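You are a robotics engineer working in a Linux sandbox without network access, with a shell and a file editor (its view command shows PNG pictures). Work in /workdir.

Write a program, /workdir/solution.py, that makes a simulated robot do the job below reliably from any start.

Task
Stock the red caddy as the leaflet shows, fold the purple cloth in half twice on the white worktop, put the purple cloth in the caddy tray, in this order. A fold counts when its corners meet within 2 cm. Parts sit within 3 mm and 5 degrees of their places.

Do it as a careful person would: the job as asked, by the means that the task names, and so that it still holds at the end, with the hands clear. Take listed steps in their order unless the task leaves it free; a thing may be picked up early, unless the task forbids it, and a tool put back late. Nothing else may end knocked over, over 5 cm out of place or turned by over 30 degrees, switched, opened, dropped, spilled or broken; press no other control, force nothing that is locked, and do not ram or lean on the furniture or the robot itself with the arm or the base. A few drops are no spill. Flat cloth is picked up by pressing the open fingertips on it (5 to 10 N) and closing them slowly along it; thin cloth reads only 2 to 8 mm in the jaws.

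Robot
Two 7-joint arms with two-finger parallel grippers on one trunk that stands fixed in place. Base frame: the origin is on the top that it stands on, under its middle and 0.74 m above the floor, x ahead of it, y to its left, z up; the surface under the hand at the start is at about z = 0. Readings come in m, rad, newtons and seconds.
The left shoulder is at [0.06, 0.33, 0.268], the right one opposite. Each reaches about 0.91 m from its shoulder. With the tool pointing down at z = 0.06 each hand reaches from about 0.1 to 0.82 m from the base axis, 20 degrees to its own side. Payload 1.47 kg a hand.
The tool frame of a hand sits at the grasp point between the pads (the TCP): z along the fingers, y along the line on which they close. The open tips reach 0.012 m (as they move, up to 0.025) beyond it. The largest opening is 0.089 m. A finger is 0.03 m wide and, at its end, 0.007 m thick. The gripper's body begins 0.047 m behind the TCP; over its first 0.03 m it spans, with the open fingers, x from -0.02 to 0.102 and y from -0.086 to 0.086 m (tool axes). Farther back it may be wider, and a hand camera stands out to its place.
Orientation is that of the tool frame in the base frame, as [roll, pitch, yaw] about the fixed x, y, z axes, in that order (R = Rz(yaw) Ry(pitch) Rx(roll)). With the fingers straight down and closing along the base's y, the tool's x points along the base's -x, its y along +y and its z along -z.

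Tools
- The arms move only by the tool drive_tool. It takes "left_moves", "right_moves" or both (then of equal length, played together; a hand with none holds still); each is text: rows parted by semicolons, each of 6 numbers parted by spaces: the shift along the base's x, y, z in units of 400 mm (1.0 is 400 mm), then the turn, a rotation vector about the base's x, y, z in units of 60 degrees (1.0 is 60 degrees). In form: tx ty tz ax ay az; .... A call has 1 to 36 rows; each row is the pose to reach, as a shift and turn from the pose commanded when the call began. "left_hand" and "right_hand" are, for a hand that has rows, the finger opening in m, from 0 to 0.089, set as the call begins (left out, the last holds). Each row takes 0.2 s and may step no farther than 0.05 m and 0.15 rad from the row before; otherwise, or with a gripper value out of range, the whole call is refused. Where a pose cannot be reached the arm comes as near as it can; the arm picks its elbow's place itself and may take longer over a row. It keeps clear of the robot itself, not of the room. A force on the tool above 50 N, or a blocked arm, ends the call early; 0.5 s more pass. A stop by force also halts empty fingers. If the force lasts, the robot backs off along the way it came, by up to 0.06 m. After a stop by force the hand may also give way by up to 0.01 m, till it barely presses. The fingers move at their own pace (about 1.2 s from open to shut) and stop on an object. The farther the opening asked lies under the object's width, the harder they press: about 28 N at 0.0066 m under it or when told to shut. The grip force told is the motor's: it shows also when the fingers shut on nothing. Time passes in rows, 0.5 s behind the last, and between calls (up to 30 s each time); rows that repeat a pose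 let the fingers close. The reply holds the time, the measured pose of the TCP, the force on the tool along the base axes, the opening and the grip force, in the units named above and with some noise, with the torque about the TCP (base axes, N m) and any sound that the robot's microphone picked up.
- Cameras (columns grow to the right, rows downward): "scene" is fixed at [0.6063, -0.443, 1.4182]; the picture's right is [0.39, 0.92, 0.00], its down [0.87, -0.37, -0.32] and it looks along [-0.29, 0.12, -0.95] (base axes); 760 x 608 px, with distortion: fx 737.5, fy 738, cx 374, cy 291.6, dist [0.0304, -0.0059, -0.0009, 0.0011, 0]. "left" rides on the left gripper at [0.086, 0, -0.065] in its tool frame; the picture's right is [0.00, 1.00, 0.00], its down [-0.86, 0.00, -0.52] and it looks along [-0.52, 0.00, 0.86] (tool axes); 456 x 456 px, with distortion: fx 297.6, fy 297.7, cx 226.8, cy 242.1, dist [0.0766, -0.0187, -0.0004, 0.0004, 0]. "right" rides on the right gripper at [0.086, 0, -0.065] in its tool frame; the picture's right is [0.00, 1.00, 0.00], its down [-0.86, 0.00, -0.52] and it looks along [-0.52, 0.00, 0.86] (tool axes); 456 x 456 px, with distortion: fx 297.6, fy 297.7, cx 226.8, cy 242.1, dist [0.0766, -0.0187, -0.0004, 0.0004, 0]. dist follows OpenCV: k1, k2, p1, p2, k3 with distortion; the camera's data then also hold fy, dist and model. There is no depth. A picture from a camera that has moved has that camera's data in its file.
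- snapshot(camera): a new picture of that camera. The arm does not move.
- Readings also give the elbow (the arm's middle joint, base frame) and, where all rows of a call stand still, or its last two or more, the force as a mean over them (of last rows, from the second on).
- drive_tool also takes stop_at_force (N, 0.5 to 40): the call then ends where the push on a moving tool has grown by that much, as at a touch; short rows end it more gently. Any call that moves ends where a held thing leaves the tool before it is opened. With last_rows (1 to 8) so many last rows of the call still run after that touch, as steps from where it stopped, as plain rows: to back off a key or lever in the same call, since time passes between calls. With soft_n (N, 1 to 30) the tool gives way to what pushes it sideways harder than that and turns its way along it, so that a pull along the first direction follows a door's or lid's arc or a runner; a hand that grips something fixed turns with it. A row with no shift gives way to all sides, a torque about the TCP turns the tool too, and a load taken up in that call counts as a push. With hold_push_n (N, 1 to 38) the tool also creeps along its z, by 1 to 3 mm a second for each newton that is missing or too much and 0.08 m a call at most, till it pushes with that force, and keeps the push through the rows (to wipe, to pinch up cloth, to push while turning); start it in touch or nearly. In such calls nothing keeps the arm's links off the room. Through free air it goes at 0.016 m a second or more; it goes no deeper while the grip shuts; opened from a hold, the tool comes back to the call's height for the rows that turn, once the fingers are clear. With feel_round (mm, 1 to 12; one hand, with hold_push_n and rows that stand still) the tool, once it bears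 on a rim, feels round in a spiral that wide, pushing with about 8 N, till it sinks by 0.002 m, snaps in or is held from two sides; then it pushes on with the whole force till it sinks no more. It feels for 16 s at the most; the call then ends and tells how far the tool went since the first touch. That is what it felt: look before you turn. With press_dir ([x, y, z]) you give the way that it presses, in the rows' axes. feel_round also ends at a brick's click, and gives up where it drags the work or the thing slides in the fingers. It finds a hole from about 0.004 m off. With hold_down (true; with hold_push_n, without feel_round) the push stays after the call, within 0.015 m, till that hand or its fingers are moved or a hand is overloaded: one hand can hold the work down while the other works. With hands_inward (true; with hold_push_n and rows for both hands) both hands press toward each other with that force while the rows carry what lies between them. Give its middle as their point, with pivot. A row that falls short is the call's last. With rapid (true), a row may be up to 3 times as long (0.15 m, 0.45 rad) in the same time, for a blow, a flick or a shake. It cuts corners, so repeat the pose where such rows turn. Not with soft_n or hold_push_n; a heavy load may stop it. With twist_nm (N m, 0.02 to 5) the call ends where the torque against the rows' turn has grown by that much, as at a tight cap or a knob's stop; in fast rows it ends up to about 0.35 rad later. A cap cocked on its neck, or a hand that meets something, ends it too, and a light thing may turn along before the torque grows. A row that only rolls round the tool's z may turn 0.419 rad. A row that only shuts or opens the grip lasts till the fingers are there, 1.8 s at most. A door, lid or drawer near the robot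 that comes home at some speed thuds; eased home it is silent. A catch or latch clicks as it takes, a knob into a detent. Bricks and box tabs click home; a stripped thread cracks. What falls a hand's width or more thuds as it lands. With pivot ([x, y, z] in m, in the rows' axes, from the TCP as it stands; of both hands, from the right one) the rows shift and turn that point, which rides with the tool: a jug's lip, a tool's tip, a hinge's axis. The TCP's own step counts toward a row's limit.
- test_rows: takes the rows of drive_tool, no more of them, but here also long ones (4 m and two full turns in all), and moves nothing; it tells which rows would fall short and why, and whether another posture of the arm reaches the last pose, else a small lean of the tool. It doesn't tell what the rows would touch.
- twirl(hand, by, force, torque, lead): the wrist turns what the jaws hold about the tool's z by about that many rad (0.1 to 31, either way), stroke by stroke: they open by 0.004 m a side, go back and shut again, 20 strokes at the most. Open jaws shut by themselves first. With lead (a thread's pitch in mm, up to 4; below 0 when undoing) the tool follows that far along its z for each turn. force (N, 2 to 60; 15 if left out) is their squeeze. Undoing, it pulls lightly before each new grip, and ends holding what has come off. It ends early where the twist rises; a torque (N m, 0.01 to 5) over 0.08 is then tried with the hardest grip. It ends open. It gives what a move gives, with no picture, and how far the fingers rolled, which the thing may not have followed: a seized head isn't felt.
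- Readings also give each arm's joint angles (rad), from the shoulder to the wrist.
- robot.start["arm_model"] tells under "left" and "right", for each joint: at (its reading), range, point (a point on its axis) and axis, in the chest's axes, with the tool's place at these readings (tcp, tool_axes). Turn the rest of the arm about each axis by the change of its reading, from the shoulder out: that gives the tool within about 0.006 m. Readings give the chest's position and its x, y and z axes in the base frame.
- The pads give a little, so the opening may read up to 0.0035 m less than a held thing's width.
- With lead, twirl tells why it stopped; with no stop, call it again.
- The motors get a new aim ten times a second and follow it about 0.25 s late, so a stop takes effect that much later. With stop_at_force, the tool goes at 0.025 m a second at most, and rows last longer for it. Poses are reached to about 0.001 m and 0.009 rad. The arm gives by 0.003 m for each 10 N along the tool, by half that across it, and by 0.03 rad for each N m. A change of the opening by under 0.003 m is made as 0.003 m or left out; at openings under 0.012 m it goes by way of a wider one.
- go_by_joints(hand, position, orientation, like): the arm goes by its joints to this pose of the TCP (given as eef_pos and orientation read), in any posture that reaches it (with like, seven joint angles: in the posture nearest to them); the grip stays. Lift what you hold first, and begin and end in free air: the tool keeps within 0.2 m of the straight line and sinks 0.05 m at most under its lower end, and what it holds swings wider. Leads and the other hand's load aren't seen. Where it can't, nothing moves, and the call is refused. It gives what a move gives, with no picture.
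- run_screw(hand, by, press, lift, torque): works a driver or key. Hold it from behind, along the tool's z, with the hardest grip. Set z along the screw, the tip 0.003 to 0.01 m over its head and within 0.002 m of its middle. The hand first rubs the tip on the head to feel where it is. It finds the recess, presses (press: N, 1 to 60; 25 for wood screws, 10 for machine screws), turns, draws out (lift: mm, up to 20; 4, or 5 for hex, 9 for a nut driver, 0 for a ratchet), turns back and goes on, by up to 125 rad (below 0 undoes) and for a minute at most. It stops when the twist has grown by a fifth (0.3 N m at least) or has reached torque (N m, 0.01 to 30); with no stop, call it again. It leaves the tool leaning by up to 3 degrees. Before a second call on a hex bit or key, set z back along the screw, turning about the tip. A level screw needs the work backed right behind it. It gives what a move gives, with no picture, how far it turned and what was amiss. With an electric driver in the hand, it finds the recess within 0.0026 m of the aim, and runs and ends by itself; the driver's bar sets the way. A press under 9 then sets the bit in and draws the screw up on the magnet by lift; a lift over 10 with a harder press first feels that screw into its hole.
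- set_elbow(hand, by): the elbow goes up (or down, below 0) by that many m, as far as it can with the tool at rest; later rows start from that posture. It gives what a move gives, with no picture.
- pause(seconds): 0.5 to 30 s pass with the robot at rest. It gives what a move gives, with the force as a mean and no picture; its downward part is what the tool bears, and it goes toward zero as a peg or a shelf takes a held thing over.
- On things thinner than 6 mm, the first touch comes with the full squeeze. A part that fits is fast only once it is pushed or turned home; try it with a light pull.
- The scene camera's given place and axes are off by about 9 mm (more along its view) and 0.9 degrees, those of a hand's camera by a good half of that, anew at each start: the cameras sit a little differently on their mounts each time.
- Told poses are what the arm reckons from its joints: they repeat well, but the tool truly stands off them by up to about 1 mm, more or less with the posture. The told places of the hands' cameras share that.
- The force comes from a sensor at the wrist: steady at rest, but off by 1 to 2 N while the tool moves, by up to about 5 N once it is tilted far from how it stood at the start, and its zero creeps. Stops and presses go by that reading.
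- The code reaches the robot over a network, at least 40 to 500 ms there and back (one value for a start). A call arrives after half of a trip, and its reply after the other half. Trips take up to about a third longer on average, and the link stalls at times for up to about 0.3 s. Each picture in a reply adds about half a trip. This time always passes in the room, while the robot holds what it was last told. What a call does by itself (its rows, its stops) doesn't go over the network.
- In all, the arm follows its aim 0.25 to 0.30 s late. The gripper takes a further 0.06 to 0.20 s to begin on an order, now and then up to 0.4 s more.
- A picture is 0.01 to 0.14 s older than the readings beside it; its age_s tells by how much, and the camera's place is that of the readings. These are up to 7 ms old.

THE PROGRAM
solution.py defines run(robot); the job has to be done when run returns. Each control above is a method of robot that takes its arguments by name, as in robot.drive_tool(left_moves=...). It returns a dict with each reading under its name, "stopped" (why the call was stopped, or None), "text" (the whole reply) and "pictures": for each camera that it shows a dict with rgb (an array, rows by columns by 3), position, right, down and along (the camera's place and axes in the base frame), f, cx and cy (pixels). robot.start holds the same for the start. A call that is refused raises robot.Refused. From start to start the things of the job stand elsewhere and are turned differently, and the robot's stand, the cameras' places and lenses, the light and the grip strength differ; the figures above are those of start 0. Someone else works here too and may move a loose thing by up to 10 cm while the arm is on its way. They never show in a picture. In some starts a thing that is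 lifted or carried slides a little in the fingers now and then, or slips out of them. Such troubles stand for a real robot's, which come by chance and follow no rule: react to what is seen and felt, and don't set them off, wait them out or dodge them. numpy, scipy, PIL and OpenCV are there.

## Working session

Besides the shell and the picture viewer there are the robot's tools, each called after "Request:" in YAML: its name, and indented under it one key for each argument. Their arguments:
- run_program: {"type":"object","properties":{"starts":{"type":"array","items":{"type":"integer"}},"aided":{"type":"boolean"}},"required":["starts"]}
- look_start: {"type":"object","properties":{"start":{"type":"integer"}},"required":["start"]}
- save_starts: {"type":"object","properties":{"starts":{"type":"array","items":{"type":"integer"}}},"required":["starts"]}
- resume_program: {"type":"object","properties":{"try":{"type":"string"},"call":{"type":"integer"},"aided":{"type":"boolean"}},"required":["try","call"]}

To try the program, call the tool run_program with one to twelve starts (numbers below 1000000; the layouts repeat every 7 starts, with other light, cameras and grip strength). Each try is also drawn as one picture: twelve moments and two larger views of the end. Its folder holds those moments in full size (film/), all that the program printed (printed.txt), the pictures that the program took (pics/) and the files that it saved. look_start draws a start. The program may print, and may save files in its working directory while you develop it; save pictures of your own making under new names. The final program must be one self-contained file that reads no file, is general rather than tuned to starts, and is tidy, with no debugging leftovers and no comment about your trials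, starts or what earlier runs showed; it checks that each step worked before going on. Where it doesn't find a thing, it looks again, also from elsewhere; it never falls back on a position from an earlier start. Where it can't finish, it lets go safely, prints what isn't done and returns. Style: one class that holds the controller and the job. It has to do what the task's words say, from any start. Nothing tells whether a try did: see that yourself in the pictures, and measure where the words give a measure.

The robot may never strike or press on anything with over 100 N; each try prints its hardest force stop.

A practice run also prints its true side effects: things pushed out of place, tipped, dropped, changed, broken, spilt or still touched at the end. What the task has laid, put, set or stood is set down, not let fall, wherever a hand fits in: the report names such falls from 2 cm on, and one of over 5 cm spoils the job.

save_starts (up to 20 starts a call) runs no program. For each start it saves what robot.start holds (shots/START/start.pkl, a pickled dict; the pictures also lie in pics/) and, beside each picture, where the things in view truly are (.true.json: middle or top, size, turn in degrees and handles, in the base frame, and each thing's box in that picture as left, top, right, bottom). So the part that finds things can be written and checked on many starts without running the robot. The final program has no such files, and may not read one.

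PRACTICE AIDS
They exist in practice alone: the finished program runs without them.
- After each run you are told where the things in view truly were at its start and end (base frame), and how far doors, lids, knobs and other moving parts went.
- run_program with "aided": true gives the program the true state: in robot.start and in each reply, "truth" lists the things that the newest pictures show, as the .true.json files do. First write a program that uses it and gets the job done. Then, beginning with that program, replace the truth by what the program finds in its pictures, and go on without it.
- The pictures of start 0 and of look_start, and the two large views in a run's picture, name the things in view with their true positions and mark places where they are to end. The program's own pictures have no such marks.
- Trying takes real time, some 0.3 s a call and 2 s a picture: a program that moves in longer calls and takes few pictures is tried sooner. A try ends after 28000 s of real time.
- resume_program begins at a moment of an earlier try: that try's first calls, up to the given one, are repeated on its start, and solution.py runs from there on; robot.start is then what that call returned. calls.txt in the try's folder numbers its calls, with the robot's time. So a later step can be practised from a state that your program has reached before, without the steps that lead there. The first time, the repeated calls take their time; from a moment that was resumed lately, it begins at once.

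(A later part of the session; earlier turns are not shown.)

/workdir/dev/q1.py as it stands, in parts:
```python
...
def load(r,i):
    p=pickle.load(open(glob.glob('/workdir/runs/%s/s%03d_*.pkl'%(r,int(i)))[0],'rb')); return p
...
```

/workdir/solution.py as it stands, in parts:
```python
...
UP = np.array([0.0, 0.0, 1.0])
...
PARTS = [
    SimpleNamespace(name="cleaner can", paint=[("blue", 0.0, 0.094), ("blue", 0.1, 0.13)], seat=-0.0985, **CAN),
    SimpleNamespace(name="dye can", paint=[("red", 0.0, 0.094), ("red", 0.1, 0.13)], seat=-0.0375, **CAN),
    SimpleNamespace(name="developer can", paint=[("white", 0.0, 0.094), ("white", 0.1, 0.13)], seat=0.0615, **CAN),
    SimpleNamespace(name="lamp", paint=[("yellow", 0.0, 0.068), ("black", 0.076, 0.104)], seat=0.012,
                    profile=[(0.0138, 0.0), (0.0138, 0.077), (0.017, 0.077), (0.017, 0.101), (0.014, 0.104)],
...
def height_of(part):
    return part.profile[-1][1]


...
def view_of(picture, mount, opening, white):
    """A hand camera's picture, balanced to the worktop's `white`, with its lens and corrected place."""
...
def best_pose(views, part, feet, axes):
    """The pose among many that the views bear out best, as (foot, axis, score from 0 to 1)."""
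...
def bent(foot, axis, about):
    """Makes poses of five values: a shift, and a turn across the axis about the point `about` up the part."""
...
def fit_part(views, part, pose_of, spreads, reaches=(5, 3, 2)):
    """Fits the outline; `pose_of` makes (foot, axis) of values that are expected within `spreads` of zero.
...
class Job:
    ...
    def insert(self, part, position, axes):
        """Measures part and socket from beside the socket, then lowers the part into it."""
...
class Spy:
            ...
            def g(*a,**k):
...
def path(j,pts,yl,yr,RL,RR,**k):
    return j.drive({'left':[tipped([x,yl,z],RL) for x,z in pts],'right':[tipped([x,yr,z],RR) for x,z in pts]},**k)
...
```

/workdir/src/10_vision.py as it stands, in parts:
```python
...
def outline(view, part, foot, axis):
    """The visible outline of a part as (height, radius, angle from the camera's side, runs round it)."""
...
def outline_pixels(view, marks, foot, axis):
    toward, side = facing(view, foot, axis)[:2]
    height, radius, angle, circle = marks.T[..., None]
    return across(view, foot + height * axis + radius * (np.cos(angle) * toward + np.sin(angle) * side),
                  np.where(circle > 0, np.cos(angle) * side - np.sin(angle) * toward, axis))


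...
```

```bash
cd /workdir; cat > /tmp/t2.py <<'E'
import sys,time; sys.path.insert(0,'/workdir')
import numpy as np, pickle, glob, builtins
from solution import *
print=builtins.print
rows=pickle.load(open('/tmp/held.pkl','rb'))
P={'cleaner can':0,'dye can':1,'developer can':2,'pocket lamp':3,'marking crayon':4}
def search(view,part,position,axes,foot,axis,slides,tilts,asides):
    pads = float((UP * 0.008 - foot) @ axis)
    slide, tilt, aside = (g.reshape(-1, 1) for g in np.meshgrid(slides,np.radians(tilts),asides))
    sideways = np.cross((0, 1, 0), axis)
    tilted = np.cos(tilt)*axis + np.sin(tilt) * sideways
    feet = foot + pads * axis - (pads + slide) * tilted + aside * sideways
    f,a,sc = best_pose([view], part, position + feet @ axes.T, tilted @ axes.T)
    f,a,share = fit_part([view], part, bent(f, a, pads), np.array([0.0005, 0.0005, 0.001, 0.01, 0.01]) if len(asides)<4 else np.array([0.002, 0.002, 0.002, 0.03, 0.03]), reaches=(3, 2))
    return f,a,sc,share
k=0
for f,n,w,c,t,lean in rows:
    big=c[2]>0.006
    k+=1
    if lean>3 or (not big and (k%12 or c[2]<-0.003)): continue
    p=pickle.load(open(f,'rb')); s=p['state']; e=p['extra']; part=PARTS[P[n]]
    view=view_of(p,e['mount']['right'],w,e['white']['right'])
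    pos=np.array(s['right_eef_pos']); R=Rotation.from_euler('xyz',s['right_orientation']).as_matrix()
    foot=UP*(height_of(part)-part.depth); axis=-UP
    tr=[x for x in p['truth'] if x['name']==n][0]; out=''
    for args in ((np.arange(-0.004,0.02,0.0007),np.arange(-5,5.1,0.5),(-0.0008,0,0.0008)),(np.arange(-0.004,0.028,0.0015),np.arange(-33,33.1,1.5),np.arange(-0.021,0.0211,0.0015))):
        t0=time.time(); ff,a,sc,sh=search(view,part,pos,R,foot,axis,*args)
        err=(ff+a*height_of(part)/2-tr['centre'])@R
        out+=' | sc %.2f sh %.2f err %s tilt %.0f'%(sc,sh,np.round(err*1000).astype(int),np.degrees(np.arccos(a[2])))
    print(f[18:-10],n[:5],np.round(c*1000).astype(int),t,out,'%.1fs'%(time.time()-t0))
E
python3 /tmp/t2.py
```

```text
start69/s015 clean [-1  0  0] 0  | sc 0.80 sh 0.87 err [2 1 1] tilt 1 | sc 0.81 sh 0.85 err [1 1 1] tilt 1 0.3s
start70/s032 clean [ 6 -1 16] 1  | sc 0.58 sh 0.60 err [-2  1  4] tilt 3 | sc 0.74 sh 0.37 err [-20   2  -6] tilt 31 0.2s
start70/s034 clean [ 6 -1 16] 3  | sc 0.63 sh 0.62 err [-2  1  4] tilt 0 | sc 0.79 sh 0.70 err [0 2 2] tilt 5 0.2s
start73/s036 pocke [-9  0 21] 12  | sc 0.38 sh 0.78 err [ 4 -1  2] tilt 4 | sc 0.40 sh 0.74 err [2 0 3] tilt 6 0.1s
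start74/s018 dye c [-1 -1  0] 0  | sc 0.77 sh 0.89 err [0 0 1] tilt 1 | sc 0.83 sh 0.87 err [-1  0  0] tilt 0 0.2s
start75/s024 pocke [2 0 1] 0  | sc 0.88 sh 1.00 err [-1  1  0] tilt 1 | sc 0.88 sh 1.00 err [-1  1  0] tilt 1 0.1s
start76/s026 pocke [-3  1 22] 5  | sc 0.64 sh 0.96 err [ 2 -2 -1] tilt 4 | sc 0.93 sh 0.98 err [ 2 -2  0] tilt 5 0.1s
start77/s024 pocke [0 0 1] 0  | sc 0.88 sh 0.98 err [-1  0  0] tilt 1 | sc 0.88 sh 0.98 err [-1  0  0] tilt 1 0.1s
start78/s067 marki [1 0 8] 1  | sc 0.94 sh 0.99 err [0 0 1] tilt 1 | sc 0.94 sh 0.99 err [0 0 0] tilt 1 0.1s
start78/s084 marki [ 1  0 -1] 0  | sc 0.92 sh 1.00 err [-1  0  0] tilt 0 | sc 0.92 sh 1.00 err [-2  0  0] tilt 0 0.1s
start81/s018 dye c [3 0 0] 0  | sc 0.77 sh 0.90 err [0 0 0] tilt 0 | sc 0.87 sh 0.79 err [ 0  0 -1] tilt 0 0.2s
start85/s041 pocke [ 2  0 -1] 1  | sc 0.89 sh 0.96 err [-1 -1  0] tilt 1 | sc 0.86 sh 0.94 err [-2 -1  2] tilt 1 0.1s
start85/s062 marki [ 0  1 16] 2  | sc 0.64 sh 0.97 err [-1  0 -1] tilt 2 | sc 0.63 sh 0.98 err [-1 -1  0] tilt 2 0.1s
start87/s018 dye c [ 1 -1  0] 0  | sc 0.78 sh 0.72 err [1 0 0] tilt 1 | sc 0.82 sh 0.90 err [ 2  0 -1] tilt 0 0.3s
start88/s074 pocke [0 0 0] 0  | sc 0.86 sh 0.93 err [0 0 0] tilt 0 | sc 0.85 sh 0.96 err [0 0 0] tilt 0 0.1s
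start89/s018 dye c [-3  1 21] 31  | sc 0.07 sh 0.12 err [ -1  -1 -26] tilt 6 | sc 0.49 sh 0.51 err [19 -1 -4] tilt 7 0.3s
start90/s018 dye c [-1 -1 -1] 0  | sc 0.90 sh 0.95 err [ 1  1 -1] tilt 0 | sc 0.89 sh 0.94 err [0 1 0] tilt 0 0.2s
start91/s039 marki [-13  -1  16] 2  | sc 0.56 sh 0.94 err [ 8  1 -9] tilt 7 | sc 0.55 sh 0.92 err [ 6  1 -7] tilt 7 0.1s
start96/s024 pocke [2 0 1] 0  | sc 0.91 sh 0.99 err [-1  0  0] tilt 0 | sc 0.90 sh 0.98 err [-1  0  0] tilt 0 0.1s
start100/s027 marki [-1  0  0] 1  | sc 0.82 sh 1.00 err [1 0 0] tilt 1 | sc 0.80 sh 1.00 err [1 0 0] tilt 1 0.1s
start103/s018 dye c [-1  0  1] 0  | sc 0.91 sh 0.95 err [ 1  1 -2] tilt 0 | sc 0.92 sh 0.95 err [ 1  1 -2] tilt 0 0.2s
start103/s024 pocke [-1  0  6] 0  | sc 0.88 sh 1.00 err [-2  1  1] tilt 0 | sc 0.87 sh 0.99 err [-2  1  1] tilt 0 0.1s
start105/s024 pocke [1 0 0] 0  | sc 0.83 sh 0.97 err [-1 -1  0] tilt 0 | sc 0.85 sh 0.98 err [ 0 -1  0] tilt 0 0.1s
start108/s015 clean [2 0 5] 1  | sc 0.65 sh 0.92 err [ 0 -1 -4] tilt 2 | sc 0.79 sh 0.93 err [ 1 -1 -3] tilt 0 0.2s
start109/s018 dye c [ 3  1 19] 1  | sc 0.91 sh 0.93 err [-2 -1  0] tilt 1 | sc 0.89 sh 0.90 err [-2 -1  0] tilt 1 0.3s
start98/s018 dye c [1 0 0] 0  | sc 0.84 sh 0.90 err [ 1 -1  1] tilt 1 | sc 0.83 sh 0.90 err [ 1 -1  1] tilt 1 0.2s
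start99/s023 devel [-18   0  18] 18  | sc 0.17 sh 0.65 err [ 14   0 -10] tilt 5 | sc 0.86 sh 1.00 err [ 0 -1 -1] tilt 18 0.2s
start99/s041 pocke [ 1 -1  0] 1  | sc 0.77 sh 0.96 err [-1  0  1] tilt 1 | sc 0.76 sh 0.97 err [-1  0  1] tilt 0 0.1s
start110/s021 devel [12  1 20] 1  | sc 0.33 sh 0.62 err [ -6   0 -22] tilt 3 | sc 0.82 sh 0.47 err [-13   1 -10] tilt 26 0.3s
start111/s018 dye c [ 0 -1  8] 2  | sc 0.92 sh 0.92 err [1 1 1] tilt 2 | sc 0.91 sh 0.92 err [1 1 0] tilt 2 0.2s
start112/s018 dye c [ 8  1 20] 1  | sc 0.52 sh 0.76 err [ -5  -1 -22] tilt 5 | sc 0.88 sh 0.60 err [-13  -1 -10] tilt 28 0.2s
start113/s036 pocke [2 0 1] 1  | sc 0.93 sh 0.98 err [-1 -1  0] tilt 1 | sc 0.92 sh 0.98 err [-1 -1  0] tilt 1 0.1s
start115/s027 marki [ 1 -1 -1] 1  | sc 0.86 sh 1.00 err [-1  2  1] tilt 0 | sc 0.83 sh 1.00 err [-1  2  1] tilt 0 0.1s
start116/s039 marki [15  0 21] 14  | sc 0.31 sh 0.74 err [ -6   0 -14] tilt 7 | sc 0.95 sh 0.97 err [-2  1  1] tilt 15 0.1s
start118/s015 clean [1 0 0] 0  | sc 0.71 sh 0.85 err [ 0  1 -4] tilt 2 | sc 0.73 sh 0.65 err [-1  0  2] tilt 0 0.2s
start118/s018 dye c [0 1 7] 2  | sc 0.88 sh 0.86 err [ 0 -1 -1] tilt 2 | sc 0.88 sh 0.94 err [-1 -1  0] tilt 1 0.3s
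start120/s018 dye c [ 1  0 -1] 0  | sc 0.86 sh 0.74 err [0 0 1] tilt 1 | sc 0.85 sh 0.89 err [-1  1  0] tilt 0 0.2s
```

```bash
cd /workdir; cat >> /tmp/t2.py <<'E'
E
cat > /tmp/t3.py <<'E'
exec(open('/tmp/t2.py').read().split('k=0')[0])
ims=[]
for f,n,w,c,t,lean in rows:
    if not any(x in f for x in ('start110/s021','start112/s018','start70/s032','start89/s018')): continue
    p=pickle.load(open(f,'rb')); s=p['state']; e=p['extra']; part=PARTS[P[n]]
    view=view_of(p,e['mount']['right'],w,e['white']['right'])
    pos=np.array(s['right_eef_pos']); R=Rotation.from_euler('xyz',s['right_orientation']).as_matrix()
    tr=[x for x in p['truth'] if x['name']==n][0]; tf=np.array(tr['centre'])-UP*0.067
    ff,a,sc,sh=search(view,part,pos,R,UP*(height_of(part)-part.depth),-UP,np.arange(-0.004,0.028,0.0015),np.arange(-33,33.1,1.5),np.arange(-0.021,0.0211,0.0015))
    im=np.ascontiguousarray(np.array(p['rgb'])[...,::-1])
    for (F,A,col) in ((tf,UP,(0,255,0)),(ff,a,(255,255,0))):
        for q in outline_pixels(view,outline(view,part,F,A),F,A)[0]: cv2.circle(im,tuple(int(v) for v in q),1,col,-1)
    print(f[-30:],best_pose([view],part,tf[None],UP[None])[2],sc,p.get('age_s'),(ff-pos)@R,a@R); ims.append(im)
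cv2.imwrite('/workdir/v/a.png',np.hstack(ims))
E
python3 /tmp/t3.py
```

```text
uns/070_start70/s032_right.pkl 0.5385161638259888 0.7402148842811584 0.104 [-0.0485  0.0033  0.1104] [ 0.5181 -0.0241 -0.8549]
uns/074_start89/s018_right.pkl 0.03871748596429825 0.4906824827194214 0.019 [ 0.0078 -0.0011  0.1267] [ 0.1242  0.0128 -0.9922]
ns/087_start110/s021_right.pkl 0.737928569316864 0.8175479173660278 0.043 [-0.0314  0.0025  0.113 ] [ 0.448  -0.0169 -0.8939]
ns/087_start112/s018_right.pkl 0.8346354961395264 0.8839190602302551 0.026 [-0.0354 -0.      0.112 ] [ 0.4654 -0.     -0.8851]
```

View /workdir/v/a.png

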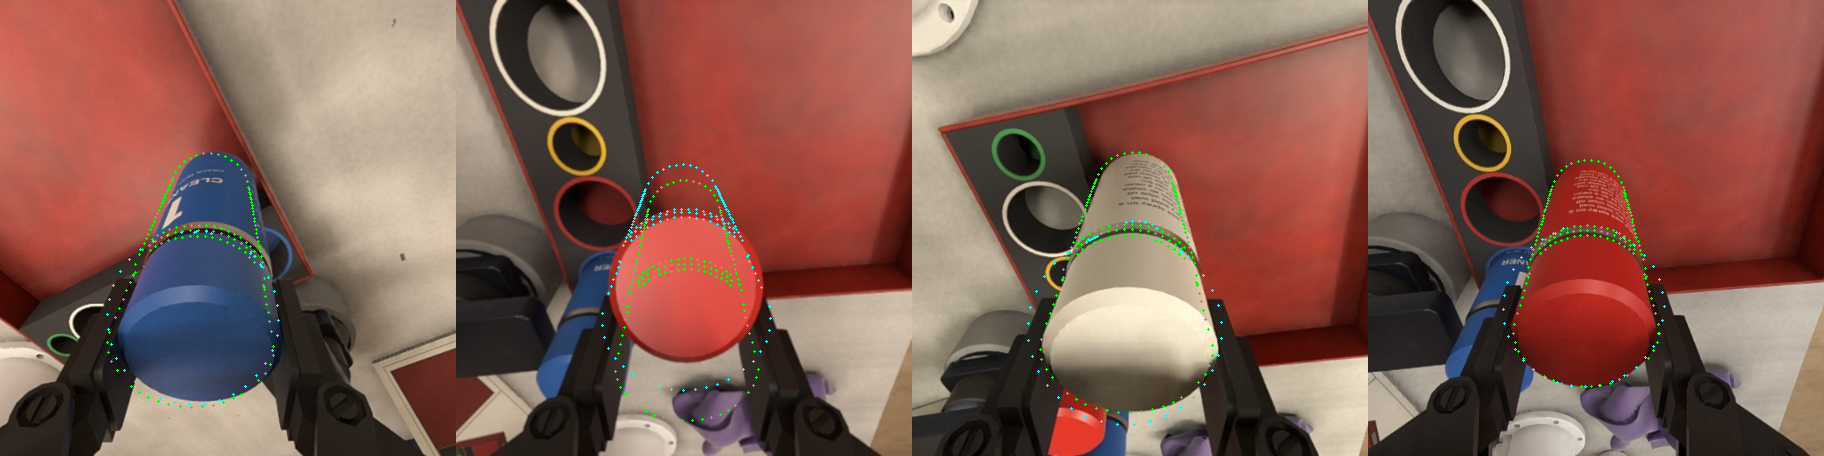

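```bash
cd /workdir; wc -l src/*; cat src/00_head.py src/20_motion.py src/90_run.py
```

```text
  213 src/00_head.py
  375 src/10_vision.py
  105 src/15_cloth_vision.py
  158 src/20_motion.py
  476 src/30_stock.py
  390 src/40_cloth.py
   22 src/90_run.py
 1739 total
"""Stocks the caddy, folds the cloth in half twice and lays it in the caddy's tray."""
from types import SimpleNamespace

import cv2
import numpy as np
from scipy import ndimage
from scipy.optimize import least_squares
from scipy.sparse import coo_matrix, csgraph
from scipy.spatial.distance import cdist
from scipy.spatial.transform import Rotation

HANDS = ("left", "right")
OTHER = {"left": "right", "right": "left"}
UP = np.array([0.0, 0.0, 1.0])

# The kit in the leaflet's order. `profile` is a part's outline as (radius, height) from foot to top, `lines`
# the circles that show on it, `paint` its colours as (colour, from, to), `grip` its width in the jaws, `depth`
# how far under its top it is taken, `seat` its socket's place along the caddy's row, `ring` that socket's rim.
CAN = dict(profile=[(0.024, 0.0), (0.026, 0.0018), (0.026, 0.098), (0.025, 0.102), (0.025, 0.130), (0.021, 0.134)],
           lines=[(0.026, 0.0958), (0.026, 0.0995), (0.025, 0.102)], grip=0.052, depth=0.024, ring=0.029)
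PARTS = [
    SimpleNamespace(name="cleaner can", paint=[("blue", 0.0, 0.094), ("blue", 0.1, 0.13)], seat=-0.0985, **CAN),
    SimpleNamespace(name="dye can", paint=[("red", 0.0, 0.094), ("red", 0.1, 0.13)], seat=-0.0375, **CAN),
    SimpleNamespace(name="developer can", paint=[("white", 0.0, 0.094), ("white", 0.1, 0.13)], seat=0.0615, **CAN),
    SimpleNamespace(name="lamp", paint=[("yellow", 0.0, 0.068), ("black", 0.076, 0.104)], seat=0.012,
                    profile=[(0.0138, 0.0), (0.0138, 0.077), (0.017, 0.077), (0.017, 0.101), (0.014, 0.104)],
                    lines=[(0.017, 0.077)], grip=0.034, depth=0.009, ring=0.017),
    SimpleNamespace(name="crayon", paint=[("green", 0.0, 0.068), ("white", 0.072, 0.086)], seat=0.1095,
                    profile=[(0.012, 0.0), (0.012, 0.0675), (0.009, 0.071), (0.008, 0.071), (0.008, 0.082), (0.004, 0.086)],
                    lines=[(0.008, 0.071)], grip=0.024, depth=0.005, ring=0.015),
]
HUES = {"red": (-22, 16, 0.35), "yellow": (28, 64, 0.45), "green": (85, 170, 0.25),
        "blue": (190, 236, 0.3), "purple": (243, 305, 0.16)}    # from hue, to hue, least saturation
RIM_Z = 0.0415          # the sockets' rims, above the worktop
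FLOOR_Z = 0.004         # the floor of the sockets and of the tray
CLOTH = 0.31            # the cloth's side
CORNER = 0.345          # no more than this share of a small disc round a corner is cloth
HEAP_Z = 0.062          # the crumpled cloth is no higher than this
TRAY = (0.039, 0.257, -0.130, 0.130)    # the tray in the caddy's own axes, from the middle of the row
# Upright posts (x, y, radius, top) that the hand keeps off: the mast's bracket, and what stands taller.
BRACKET = (0.045, 0.0, 0.03, 0.104)
TALL = [(-0.005, 0.0, 0.03, 1.0), (0.06, 0.33, 0.055, 1.0), (0.06, -0.33, 0.055, 1.0)] + [
    (-0.14, y, 0.06, 0.3) for y in np.arange(-0.45, 0.0, 0.05)]
WORKTOP = ((-0.15, -0.885), (0.407, 0.405))     # the part of the robot's worktop that the hands get at
JAWS_OPEN = 0.089
PUSH = 6.5              # how hard the fingertips press on cloth
LAY = ((0.18, 0.33), (0.185, 0.28), (0.25, 0.21), (0.33, 0.12), (0.41, 0.045), (0.475, 0.008))
DRAW_ON = ((0.22, 0.025), (0.17, 0.095), (0.17, 0.02))
TRAIL = {"left": ((-0.11, 0.44), (-0.2, 0.3), (-0.3, 0.012)), "right": ((-0.1, 0.45), (-0.25, 0.32), (-0.58, 0.012))}
LANDING = ((0.382, -0.36, 0.16, 30, 0), (0.382, -0.33, 0.12, 32, 0), (0.38, -0.28, 0.075, 35, 0),
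           (0.375, -0.24, 0.042, 35, 1), (0.371, -0.21, 0.024, 35, 2.3), (0.366, -0.175, 0.012, 35, 4))
SLOWLY = (0.0415, 0.038, 0.033, 0.027, 0.02, 0.012)
GIVE = 0.0003           # how far the arm gives along the tool, for each newton
CAMERA_AT = np.array([0.086, 0.0, -0.065])                                       # in the tool frame
CAMERA_AXES = np.array([[0, 1, 0], [-0.8556, 0, -0.5177], [-0.5177, 0, 0.8556]])  # right, down, along


class Trouble(Exception):
    """A step did not work out."""


# ---------------------------------------------------------------- geometry

def unit(v):
    v = np.asarray(v, float)
    return v / np.maximum(np.linalg.norm(v, axis=-1, keepdims=True), 1e-12)


def heading(degrees):
    return np.array([np.cos(np.radians(degrees)), np.sin(np.radians(degrees)), 0.0])


def bearing(v):
    return float(np.degrees(np.arctan2(v[1], v[0])))


def wrap(degrees):
    return (degrees + 180.0) % 360.0 - 180.0


def yaw_of(axes):
    """The way that the tool's camera side faces, whatever its lean."""
    return bearing(np.cross(axes[:, 1], -UP))


def at_height(p, z):
    return np.array([p[0], p[1], z], float)


def turn(vector):
    return Rotation.from_rotvec(vector).as_matrix()


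def turn_between(axes, target):
    return Rotation.from_matrix(target @ axes.T).as_rotvec()


def tool(yaw, lean=0.0, toward=None):
    """Fingers down with the camera's side toward `yaw`, the wrist leaning toward `toward` (degrees)."""
    upright = np.column_stack([heading(yaw), heading(yaw - 90.0), -UP])
    return turn(np.radians(lean) * heading((yaw if toward is None else toward) + 90.0)) @ upright


def aimed(eye, target, side):
    """The tool pose that has its camera at `eye`, looking at `target`, the picture's top toward `side`."""
    along = unit(np.asarray(target, float) - eye)
    right = unit(np.cross(along, heading(side)))
    axes = Rotation.from_matrix(np.column_stack([right, np.cross(along, right), along]) @ CAMERA_AXES).as_matrix()
    return eye - axes @ CAMERA_AT, axes


def tip_reach(opening):
    """How far the fingertips stand beyond the grasp point."""
    return 0.025 - 0.013 * (opening / JAWS_OPEN) ** 2.3


def tipped(point, axes, opening=0.0):
    """The tool pose that has the fingertips' lowest edge at a point."""
    return point - axes @ (0.015 * np.clip(-axes[2, 0] / 0.1, -1, 1), 0.0, tip_reach(opening)), axes


def hand_boxes(opening):
    """The hand as boxes (low corner, high corner) in the tool frame; the first six are the fingers."""
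    half, tip = opening / 2, tip_reach(opening)
    finger = [((-0.016, half, tip - 0.02), (0.016, half + 0.009, tip)),
              ((-0.016, half, tip - 0.044), (0.016, half + 0.014, tip - 0.02)),
              ((-0.018, half, -0.06), (0.018, half + 0.04, tip - 0.044))]
    other = [((a[0], -b[1], a[2]), (b[0], -a[1], b[2])) for a, b in finger]
    body = [((-0.025, -0.052, -0.17), (0.036, 0.052, -0.047)),
            ((-0.06, -0.03, -0.12), (-0.025, 0.03, -0.085)),
            ((0.036, -0.02, -0.12), (0.112, 0.02, -0.062))]
    return np.array(finger + other + body)


def hand_points(opening):
    """Points spread through the hand, in the tool frame."""
    points = []
    for low, high in hand_boxes(opening):
        ticks = [np.linspace(a, b, int((b - a) / step) + 2) for a, b, step in zip(low, high, (0.006, 0.006, 0.015))]
        points.append(np.stack(np.meshgrid(*ticks), -1).reshape(-1, 3))
    return np.vstack(points)


def clearance(points, posts):
    """The least distance, up to 2 cm, from the points to upright posts (x, y, radius, top)."""
    posts = np.reshape(posts, (-1, 4))
    gaps = [0.02]
    for top in np.unique(posts[:, 3]):
        low, some = points[points[:, 2] < top + 0.02], posts[posts[:, 3] == top]
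        gaps.append(np.maximum(cdist(low[:, :2], some[:, :2]) - some[:, 2], low[:, 2:] - top).min(initial=0.02))
    return min(gaps)


def nearness(distance, within):
    """1 at no distance, falling smoothly to 0 at `within`."""
    return np.clip(1 - distance / within, 0.0, None) ** 2


def cheapest_way(grid, cost, start, goal):
    """A smooth line over a grid of places, from start to goal, along which the cost sums up least."""
    places, index = grid.reshape(-1, 3), np.arange(cost.size).reshape(cost.shape)
    pairs = [(index[1:], index[:-1]), (index[:, 1:], index[:, :-1]),
             (index[1:, 1:], index[:-1, :-1]), (index[1:, :-1], index[:-1, 1:])]
    one, other = (np.concatenate([pair[k].ravel() for pair in pairs]) for k in (0, 1))
    weights = np.linalg.norm(places[one] - places[other], axis=1) * (cost.flat[one] + cost.flat[other])
    first, last = (np.linalg.norm((places - end)[:, :2], axis=1).argmin() for end in (start, goal))
    toward = csgraph.dijkstra(coo_matrix((weights, (one, other)), (cost.size, cost.size)), False, last, True)[1]
    cells = [first]
    while cells[-1] != last:
        cells.append(toward[cells[-1]])
    return np.vstack([start, ndimage.gaussian_filter1d(places[cells], 2, axis=0, mode="nearest")[2:-2], goal])


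def height_of(part):
    return part.profile[-1][1]


def radius_at(part, height):
    radii, heights = np.transpose(part.profile)
    return np.interp(height, heights, radii, left=0.0, right=0.0)


def above_rim(part):
    """What shows of a seated part, as a part of its own that stands on the rim."""
    cut = RIM_Z - FLOOR_Z
    return SimpleNamespace(
        profile=[(radius_at(part, cut), 0.0)] + [(radius, z - cut) for radius, z in part.profile if z > cut],
        lines=[(radius, z - cut) for radius, z in part.lines],
        paint=[(colour, max(low - cut, 0.0), high - cut) for colour, low, high in part.paint])


def posts_of(part, foot, axis=UP):
    """Upright posts that together cover a part."""
    if axis[2] > 0.98:
        return [(foot[0], foot[1], radius, foot[2] + top) for radius, top in part.profile[1:]]
    middles = foot + np.outer(np.linspace(0.1, 0.9, 6) * height_of(part), axis)
    return [(x, y, part.grip * 0.6, z + part.grip / 2) for x, y, z in middles]


def part_points(part, foot, axis):
    """Points round a part's foot and top."""
    first = unit(np.cross(axis, UP if abs(axis[2]) < 0.7 else heading(0)))
    angles = np.radians(np.arange(0, 360, 30))[:, None]
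    circle = part.grip / 2 * (np.cos(angles) * first + np.sin(angles) * np.cross(axis, first))
    return np.vstack([foot + share * height_of(part) * axis + circle for share in (0.0, 0.5, 1.0)])


def on_caddy(caddy, across, along, z):
    """A point given in the caddy's own axes; `caddy` is (x, y, yaw) of the middle of its row."""
    return at_height(caddy, z) + np.multiply.outer(across, heading(caddy[2])) \
        + np.multiply.outer(along, heading(caddy[2] + 90.0))


class Job:
    """Drives the two arms through the whole job."""

    def __init__(self, robot):
        self.robot = robot
        self.state = robot.start
        self.arms = robot.start["arm_model"]
        self.chest = np.array(robot.start["chest position"], float)
        self.aim = {hand: self.pose(hand) for hand in HANDS}
        self.mount = {hand: np.zeros(6) for hand in HANDS}
        self.caddy = None
        self.white = {hand: np.full(3, 200.0) for hand in HANDS}
        self.loose = {}
        self.held = None
        self.tried = []
        self.heap = []
        self.stocked = []

    # ------------------------------------------------------------ the arms

    def pose(self, hand):
        return (np.array(self.state[hand + "_eef_pos"], float),
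                Rotation.from_euler("xyz", self.state[hand + "_orientation"]).as_matrix())

    def opening(self, hand):
        return self.state[hand + "_width"]

    def base(self, hand):
        return at_height(self.chest + self.arms[hand]["point"][0], 0.0)

    def around(self, hand, degrees, radius, z):
        return at_height(self.base(hand) + radius * heading(degrees), z)

    def chain(self, hand, angles):
        """The tool's pose and every joint's point and axis at these joint angles."""
        arm = self.arms[hand]
        axes, shift, points, lines = np.eye(3), np.zeros(3), [], []
        for point, axis, change in zip(arm["point"], unit(arm["axis"]), np.subtract(angles, arm["at"])):
            points.append(axes @ (self.chest + point) + shift)
            lines.append(axes @ axis)
            step = turn(lines[-1] * change)
            axes, shift = step @ axes, step @ (shift - points[-1]) + points[-1]
        return (axes @ (self.chest + arm["tcp"]) + shift, axes @ np.transpose(arm["tool_axes"]),
                np.array(points), np.array(lines))

    def posture(self, hand, position, axes):
        """Joint angles with the elbow up for a tool pose, and how far they miss it."""
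        limits = np.array(self.arms[hand]["range"])
        sign = np.sign(self.arms[hand]["axis"][0][2])
        way = bearing(position - 0.247 * axes[:, 2] - self.base(hand))
        roll = wrap(way - yaw_of(axes))
        angles = np.array([np.radians(way) * sign, -0.3, 0.0, 2.0, 0.0, 1.4, np.radians(roll) * sign])
        for _ in range(60):
            now, now_axes, points, lines = self.chain(hand, angles)
            miss = np.r_[position - now, 0.3 * turn_between(now_axes, axes), -0.3 * angles[2]]
            if np.linalg.norm(miss) < 3e-4:
                break
            slope = np.vstack([np.cross(lines, now - points).T, 0.3 * lines.T, 0.3 * np.eye(7)[2]])
            step = np.linalg.solve(slope.T @ slope + 1e-4 * np.eye(7), slope.T @ miss)
            angles = np.clip(angles + step * min(1.0, 0.5 / np.abs(step).max()), limits[:, 0], limits[:, 1])
        return angles, float(np.linalg.norm(miss))

    def rows_text(self, hand, poses):
        start, start_axes = self.aim[hand]
        rows, before = [], np.zeros(3)
        for position, axes in poses:
            vector = turn_between(start_axes, axes)
            before = min(vector, vector - 2 * np.pi * unit(vector), key=lambda v: np.linalg.norm(v - before))
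            rows.append(" ".join(f"{v:.5f}" for v in np.r_[(position - start) / 0.4, before / np.radians(60)]))
        return "; ".join(rows)

    def reaches(self, hand, *poses):
        reply = self.robot.test_rows(**{hand + "_moves": self.rows_text(hand, poses)})
        return "short" not in reply["text"]

    def drive(self, ways, step=0.045, jaws=None, rest=0, **options):
        """Takes each hand through its poses, together; returns why the motion was stopped, if it was."""
        rows = {hand: [self.aim[hand]] for hand in ways}
        for goals in zip(*ways.values()):
            legs = {}
            for hand, (position, axes) in zip(ways, goals):
                start, start_axes = rows[hand][-1]
                legs[hand] = (start, position - start, start_axes, turn_between(start_axes, axes))
            count = max(1, *(int(np.ceil(max(np.linalg.norm(shift) / step, np.linalg.norm(vector) / 0.14)))
                             for _, shift, _, vector in legs.values()))
            for hand, (start, shift, start_axes, vector) in legs.items():
                rows[hand] += [(start + shift * s, turn(vector * s) @ start_axes)
                               for s in np.arange(1, count + 1) / count]
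        rows = {hand: poses[1:] + poses[-1:] * rest for hand, poses in rows.items()}
        for first in range(0, len(next(iter(rows.values()))), 36):
            call = {hand + "_moves": self.rows_text(hand, poses[first:first + 36]) for hand, poses in rows.items()}
            call.update({hand + "_hand": float(width) for hand, width in (jaws or {}).items()})
            self.state = self.robot.drive_tool(**call, **options)
            astray = "out of reach" in self.state["text"] or self.state["stopped"]
            for hand, poses in rows.items():
                self.aim[hand] = poses[first:first + 36][-1]
                if astray or "hold_push_n" in options or not self.arrived(hand, self.aim[hand][0], 0.008):
                    position, axes = self.pose(hand)
                    give = 0.0 if astray else GIVE * self.state[hand + "_ft_force"][2]
                    self.aim[hand] = position - UP * give, axes
            if astray:
                break
        return self.state["stopped"]

    def move(self, hand, *poses, jaws=None, **options):
        return self.drive({hand: poses}, jaws=None if jaws is None else {hand: jaws}, **options)

    def shift(self, hand, by, **options):
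        return self.move(hand, (self.aim[hand][0] + by, self.aim[hand][1]), **options)

    def set_jaws(self, hand, width):
        return self.move(hand, self.aim[hand], jaws=width)

    def arrived(self, hand, position, within=0.004):
        return np.linalg.norm(self.pose(hand)[0] - position) < within

    def swing(self, hand, position, axes):
        """Goes by the joints, through free air, into the elbow-up posture for this pose."""
        like = self.posture(hand, position, axes)[0]
        try:
            self.state = self.robot.go_by_joints(
                hand=hand, position=position.tolist(), like=like.tolist(),
                orientation=Rotation.from_matrix(axes).as_euler("xyz").tolist())
        except self.robot.Refused:
            return False
        there = not self.state["stopped"] and self.arrived(hand, position)
        self.aim[hand] = (position, axes) if there else self.pose(hand)
        return there

    def along(self, hand, line, axes, step):
        """Even poses along a line, seen from above, that come to `axes` without winding up the wrist."""
        start, start_axes = self.aim[hand]
        rolls = [wrap(yaw_of(a) - bearing(p - self.base(hand))) for p, a in ((start, start_axes), (line[-1], axes))]
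        leans = [turn_between(tool(0), turn(-np.radians(yaw_of(a)) * UP) @ a) for a in (start_axes, axes)]
        covered = np.r_[0.0, np.cumsum(np.linalg.norm(np.diff(line[:, :2], axis=0), axis=1) + 1e-6)]
        count = int(max(covered[-1] / step, abs(rolls[1] - rolls[0]) / 7, np.linalg.norm(leans[1] - leans[0]) / 0.12))
        poses = []
        for s in np.arange(1, count + 1) / (count + 1):
            position = np.array([np.interp(s * covered[-1], covered, line[:, 0]),
                                 np.interp(s * covered[-1], covered, line[:, 1]), np.interp(s, (0, 1), line[[0, -1], 2])])
            yaw = bearing(position - self.base(hand)) + np.interp(s, (0, 1), rolls)
            poses.append((position, turn(np.radians(yaw) * UP) @ turn(leans[0] + s * (leans[1] - leans[0])) @ tool(0)))
        return poses + [(line[-1], axes)]

    def park(self, hand):
        """Turns an arm straight out to its own side, where it is least in the other's way."""
        way = 90.0 if hand == "left" else -90.0
        return self.swing(hand, self.around(hand, way, 0.52, 0.32), tool(way))

    def look(self, hand):
        """A new picture from a hand's camera, with the camera's corrected place."""
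        picture = self.robot.snapshot(camera=hand)["pictures"][hand]
        return view_of(picture, self.mount[hand], self.opening(hand), self.white[hand])

    def look_from(self, hand, eye, target, side):
        """A view from this place, or None if the arm can't get its camera there."""
        return self.look(hand) if self.swing(hand, *aimed(np.array(eye, float), target, side)) else None


    # ------------------------------------------------------------ the job

    def prepare(self):
        for hand, other in zip(HANDS, HANDS[::-1]):
            self.park(other)
            self.calibrate(hand)

    def run(self):
        steps = [(self.prepare, "find the caddy"), (self.stock, "stock the caddy"),
                 (self.fold_and_stow, "fold the cloth twice and put it in the tray")]
        for done, (step, _) in enumerate(steps):
            try:
                step()
            except (Trouble, self.robot.Refused) as trouble:
                print(f"Giving up: {trouble}. Not done: {'; '.join(words for _, words in steps[done:])}.")
                return
        print("Done: the caddy is stocked, and the folded cloth lies in its tray.")


def run(robot):
    Job(robot).run()
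```

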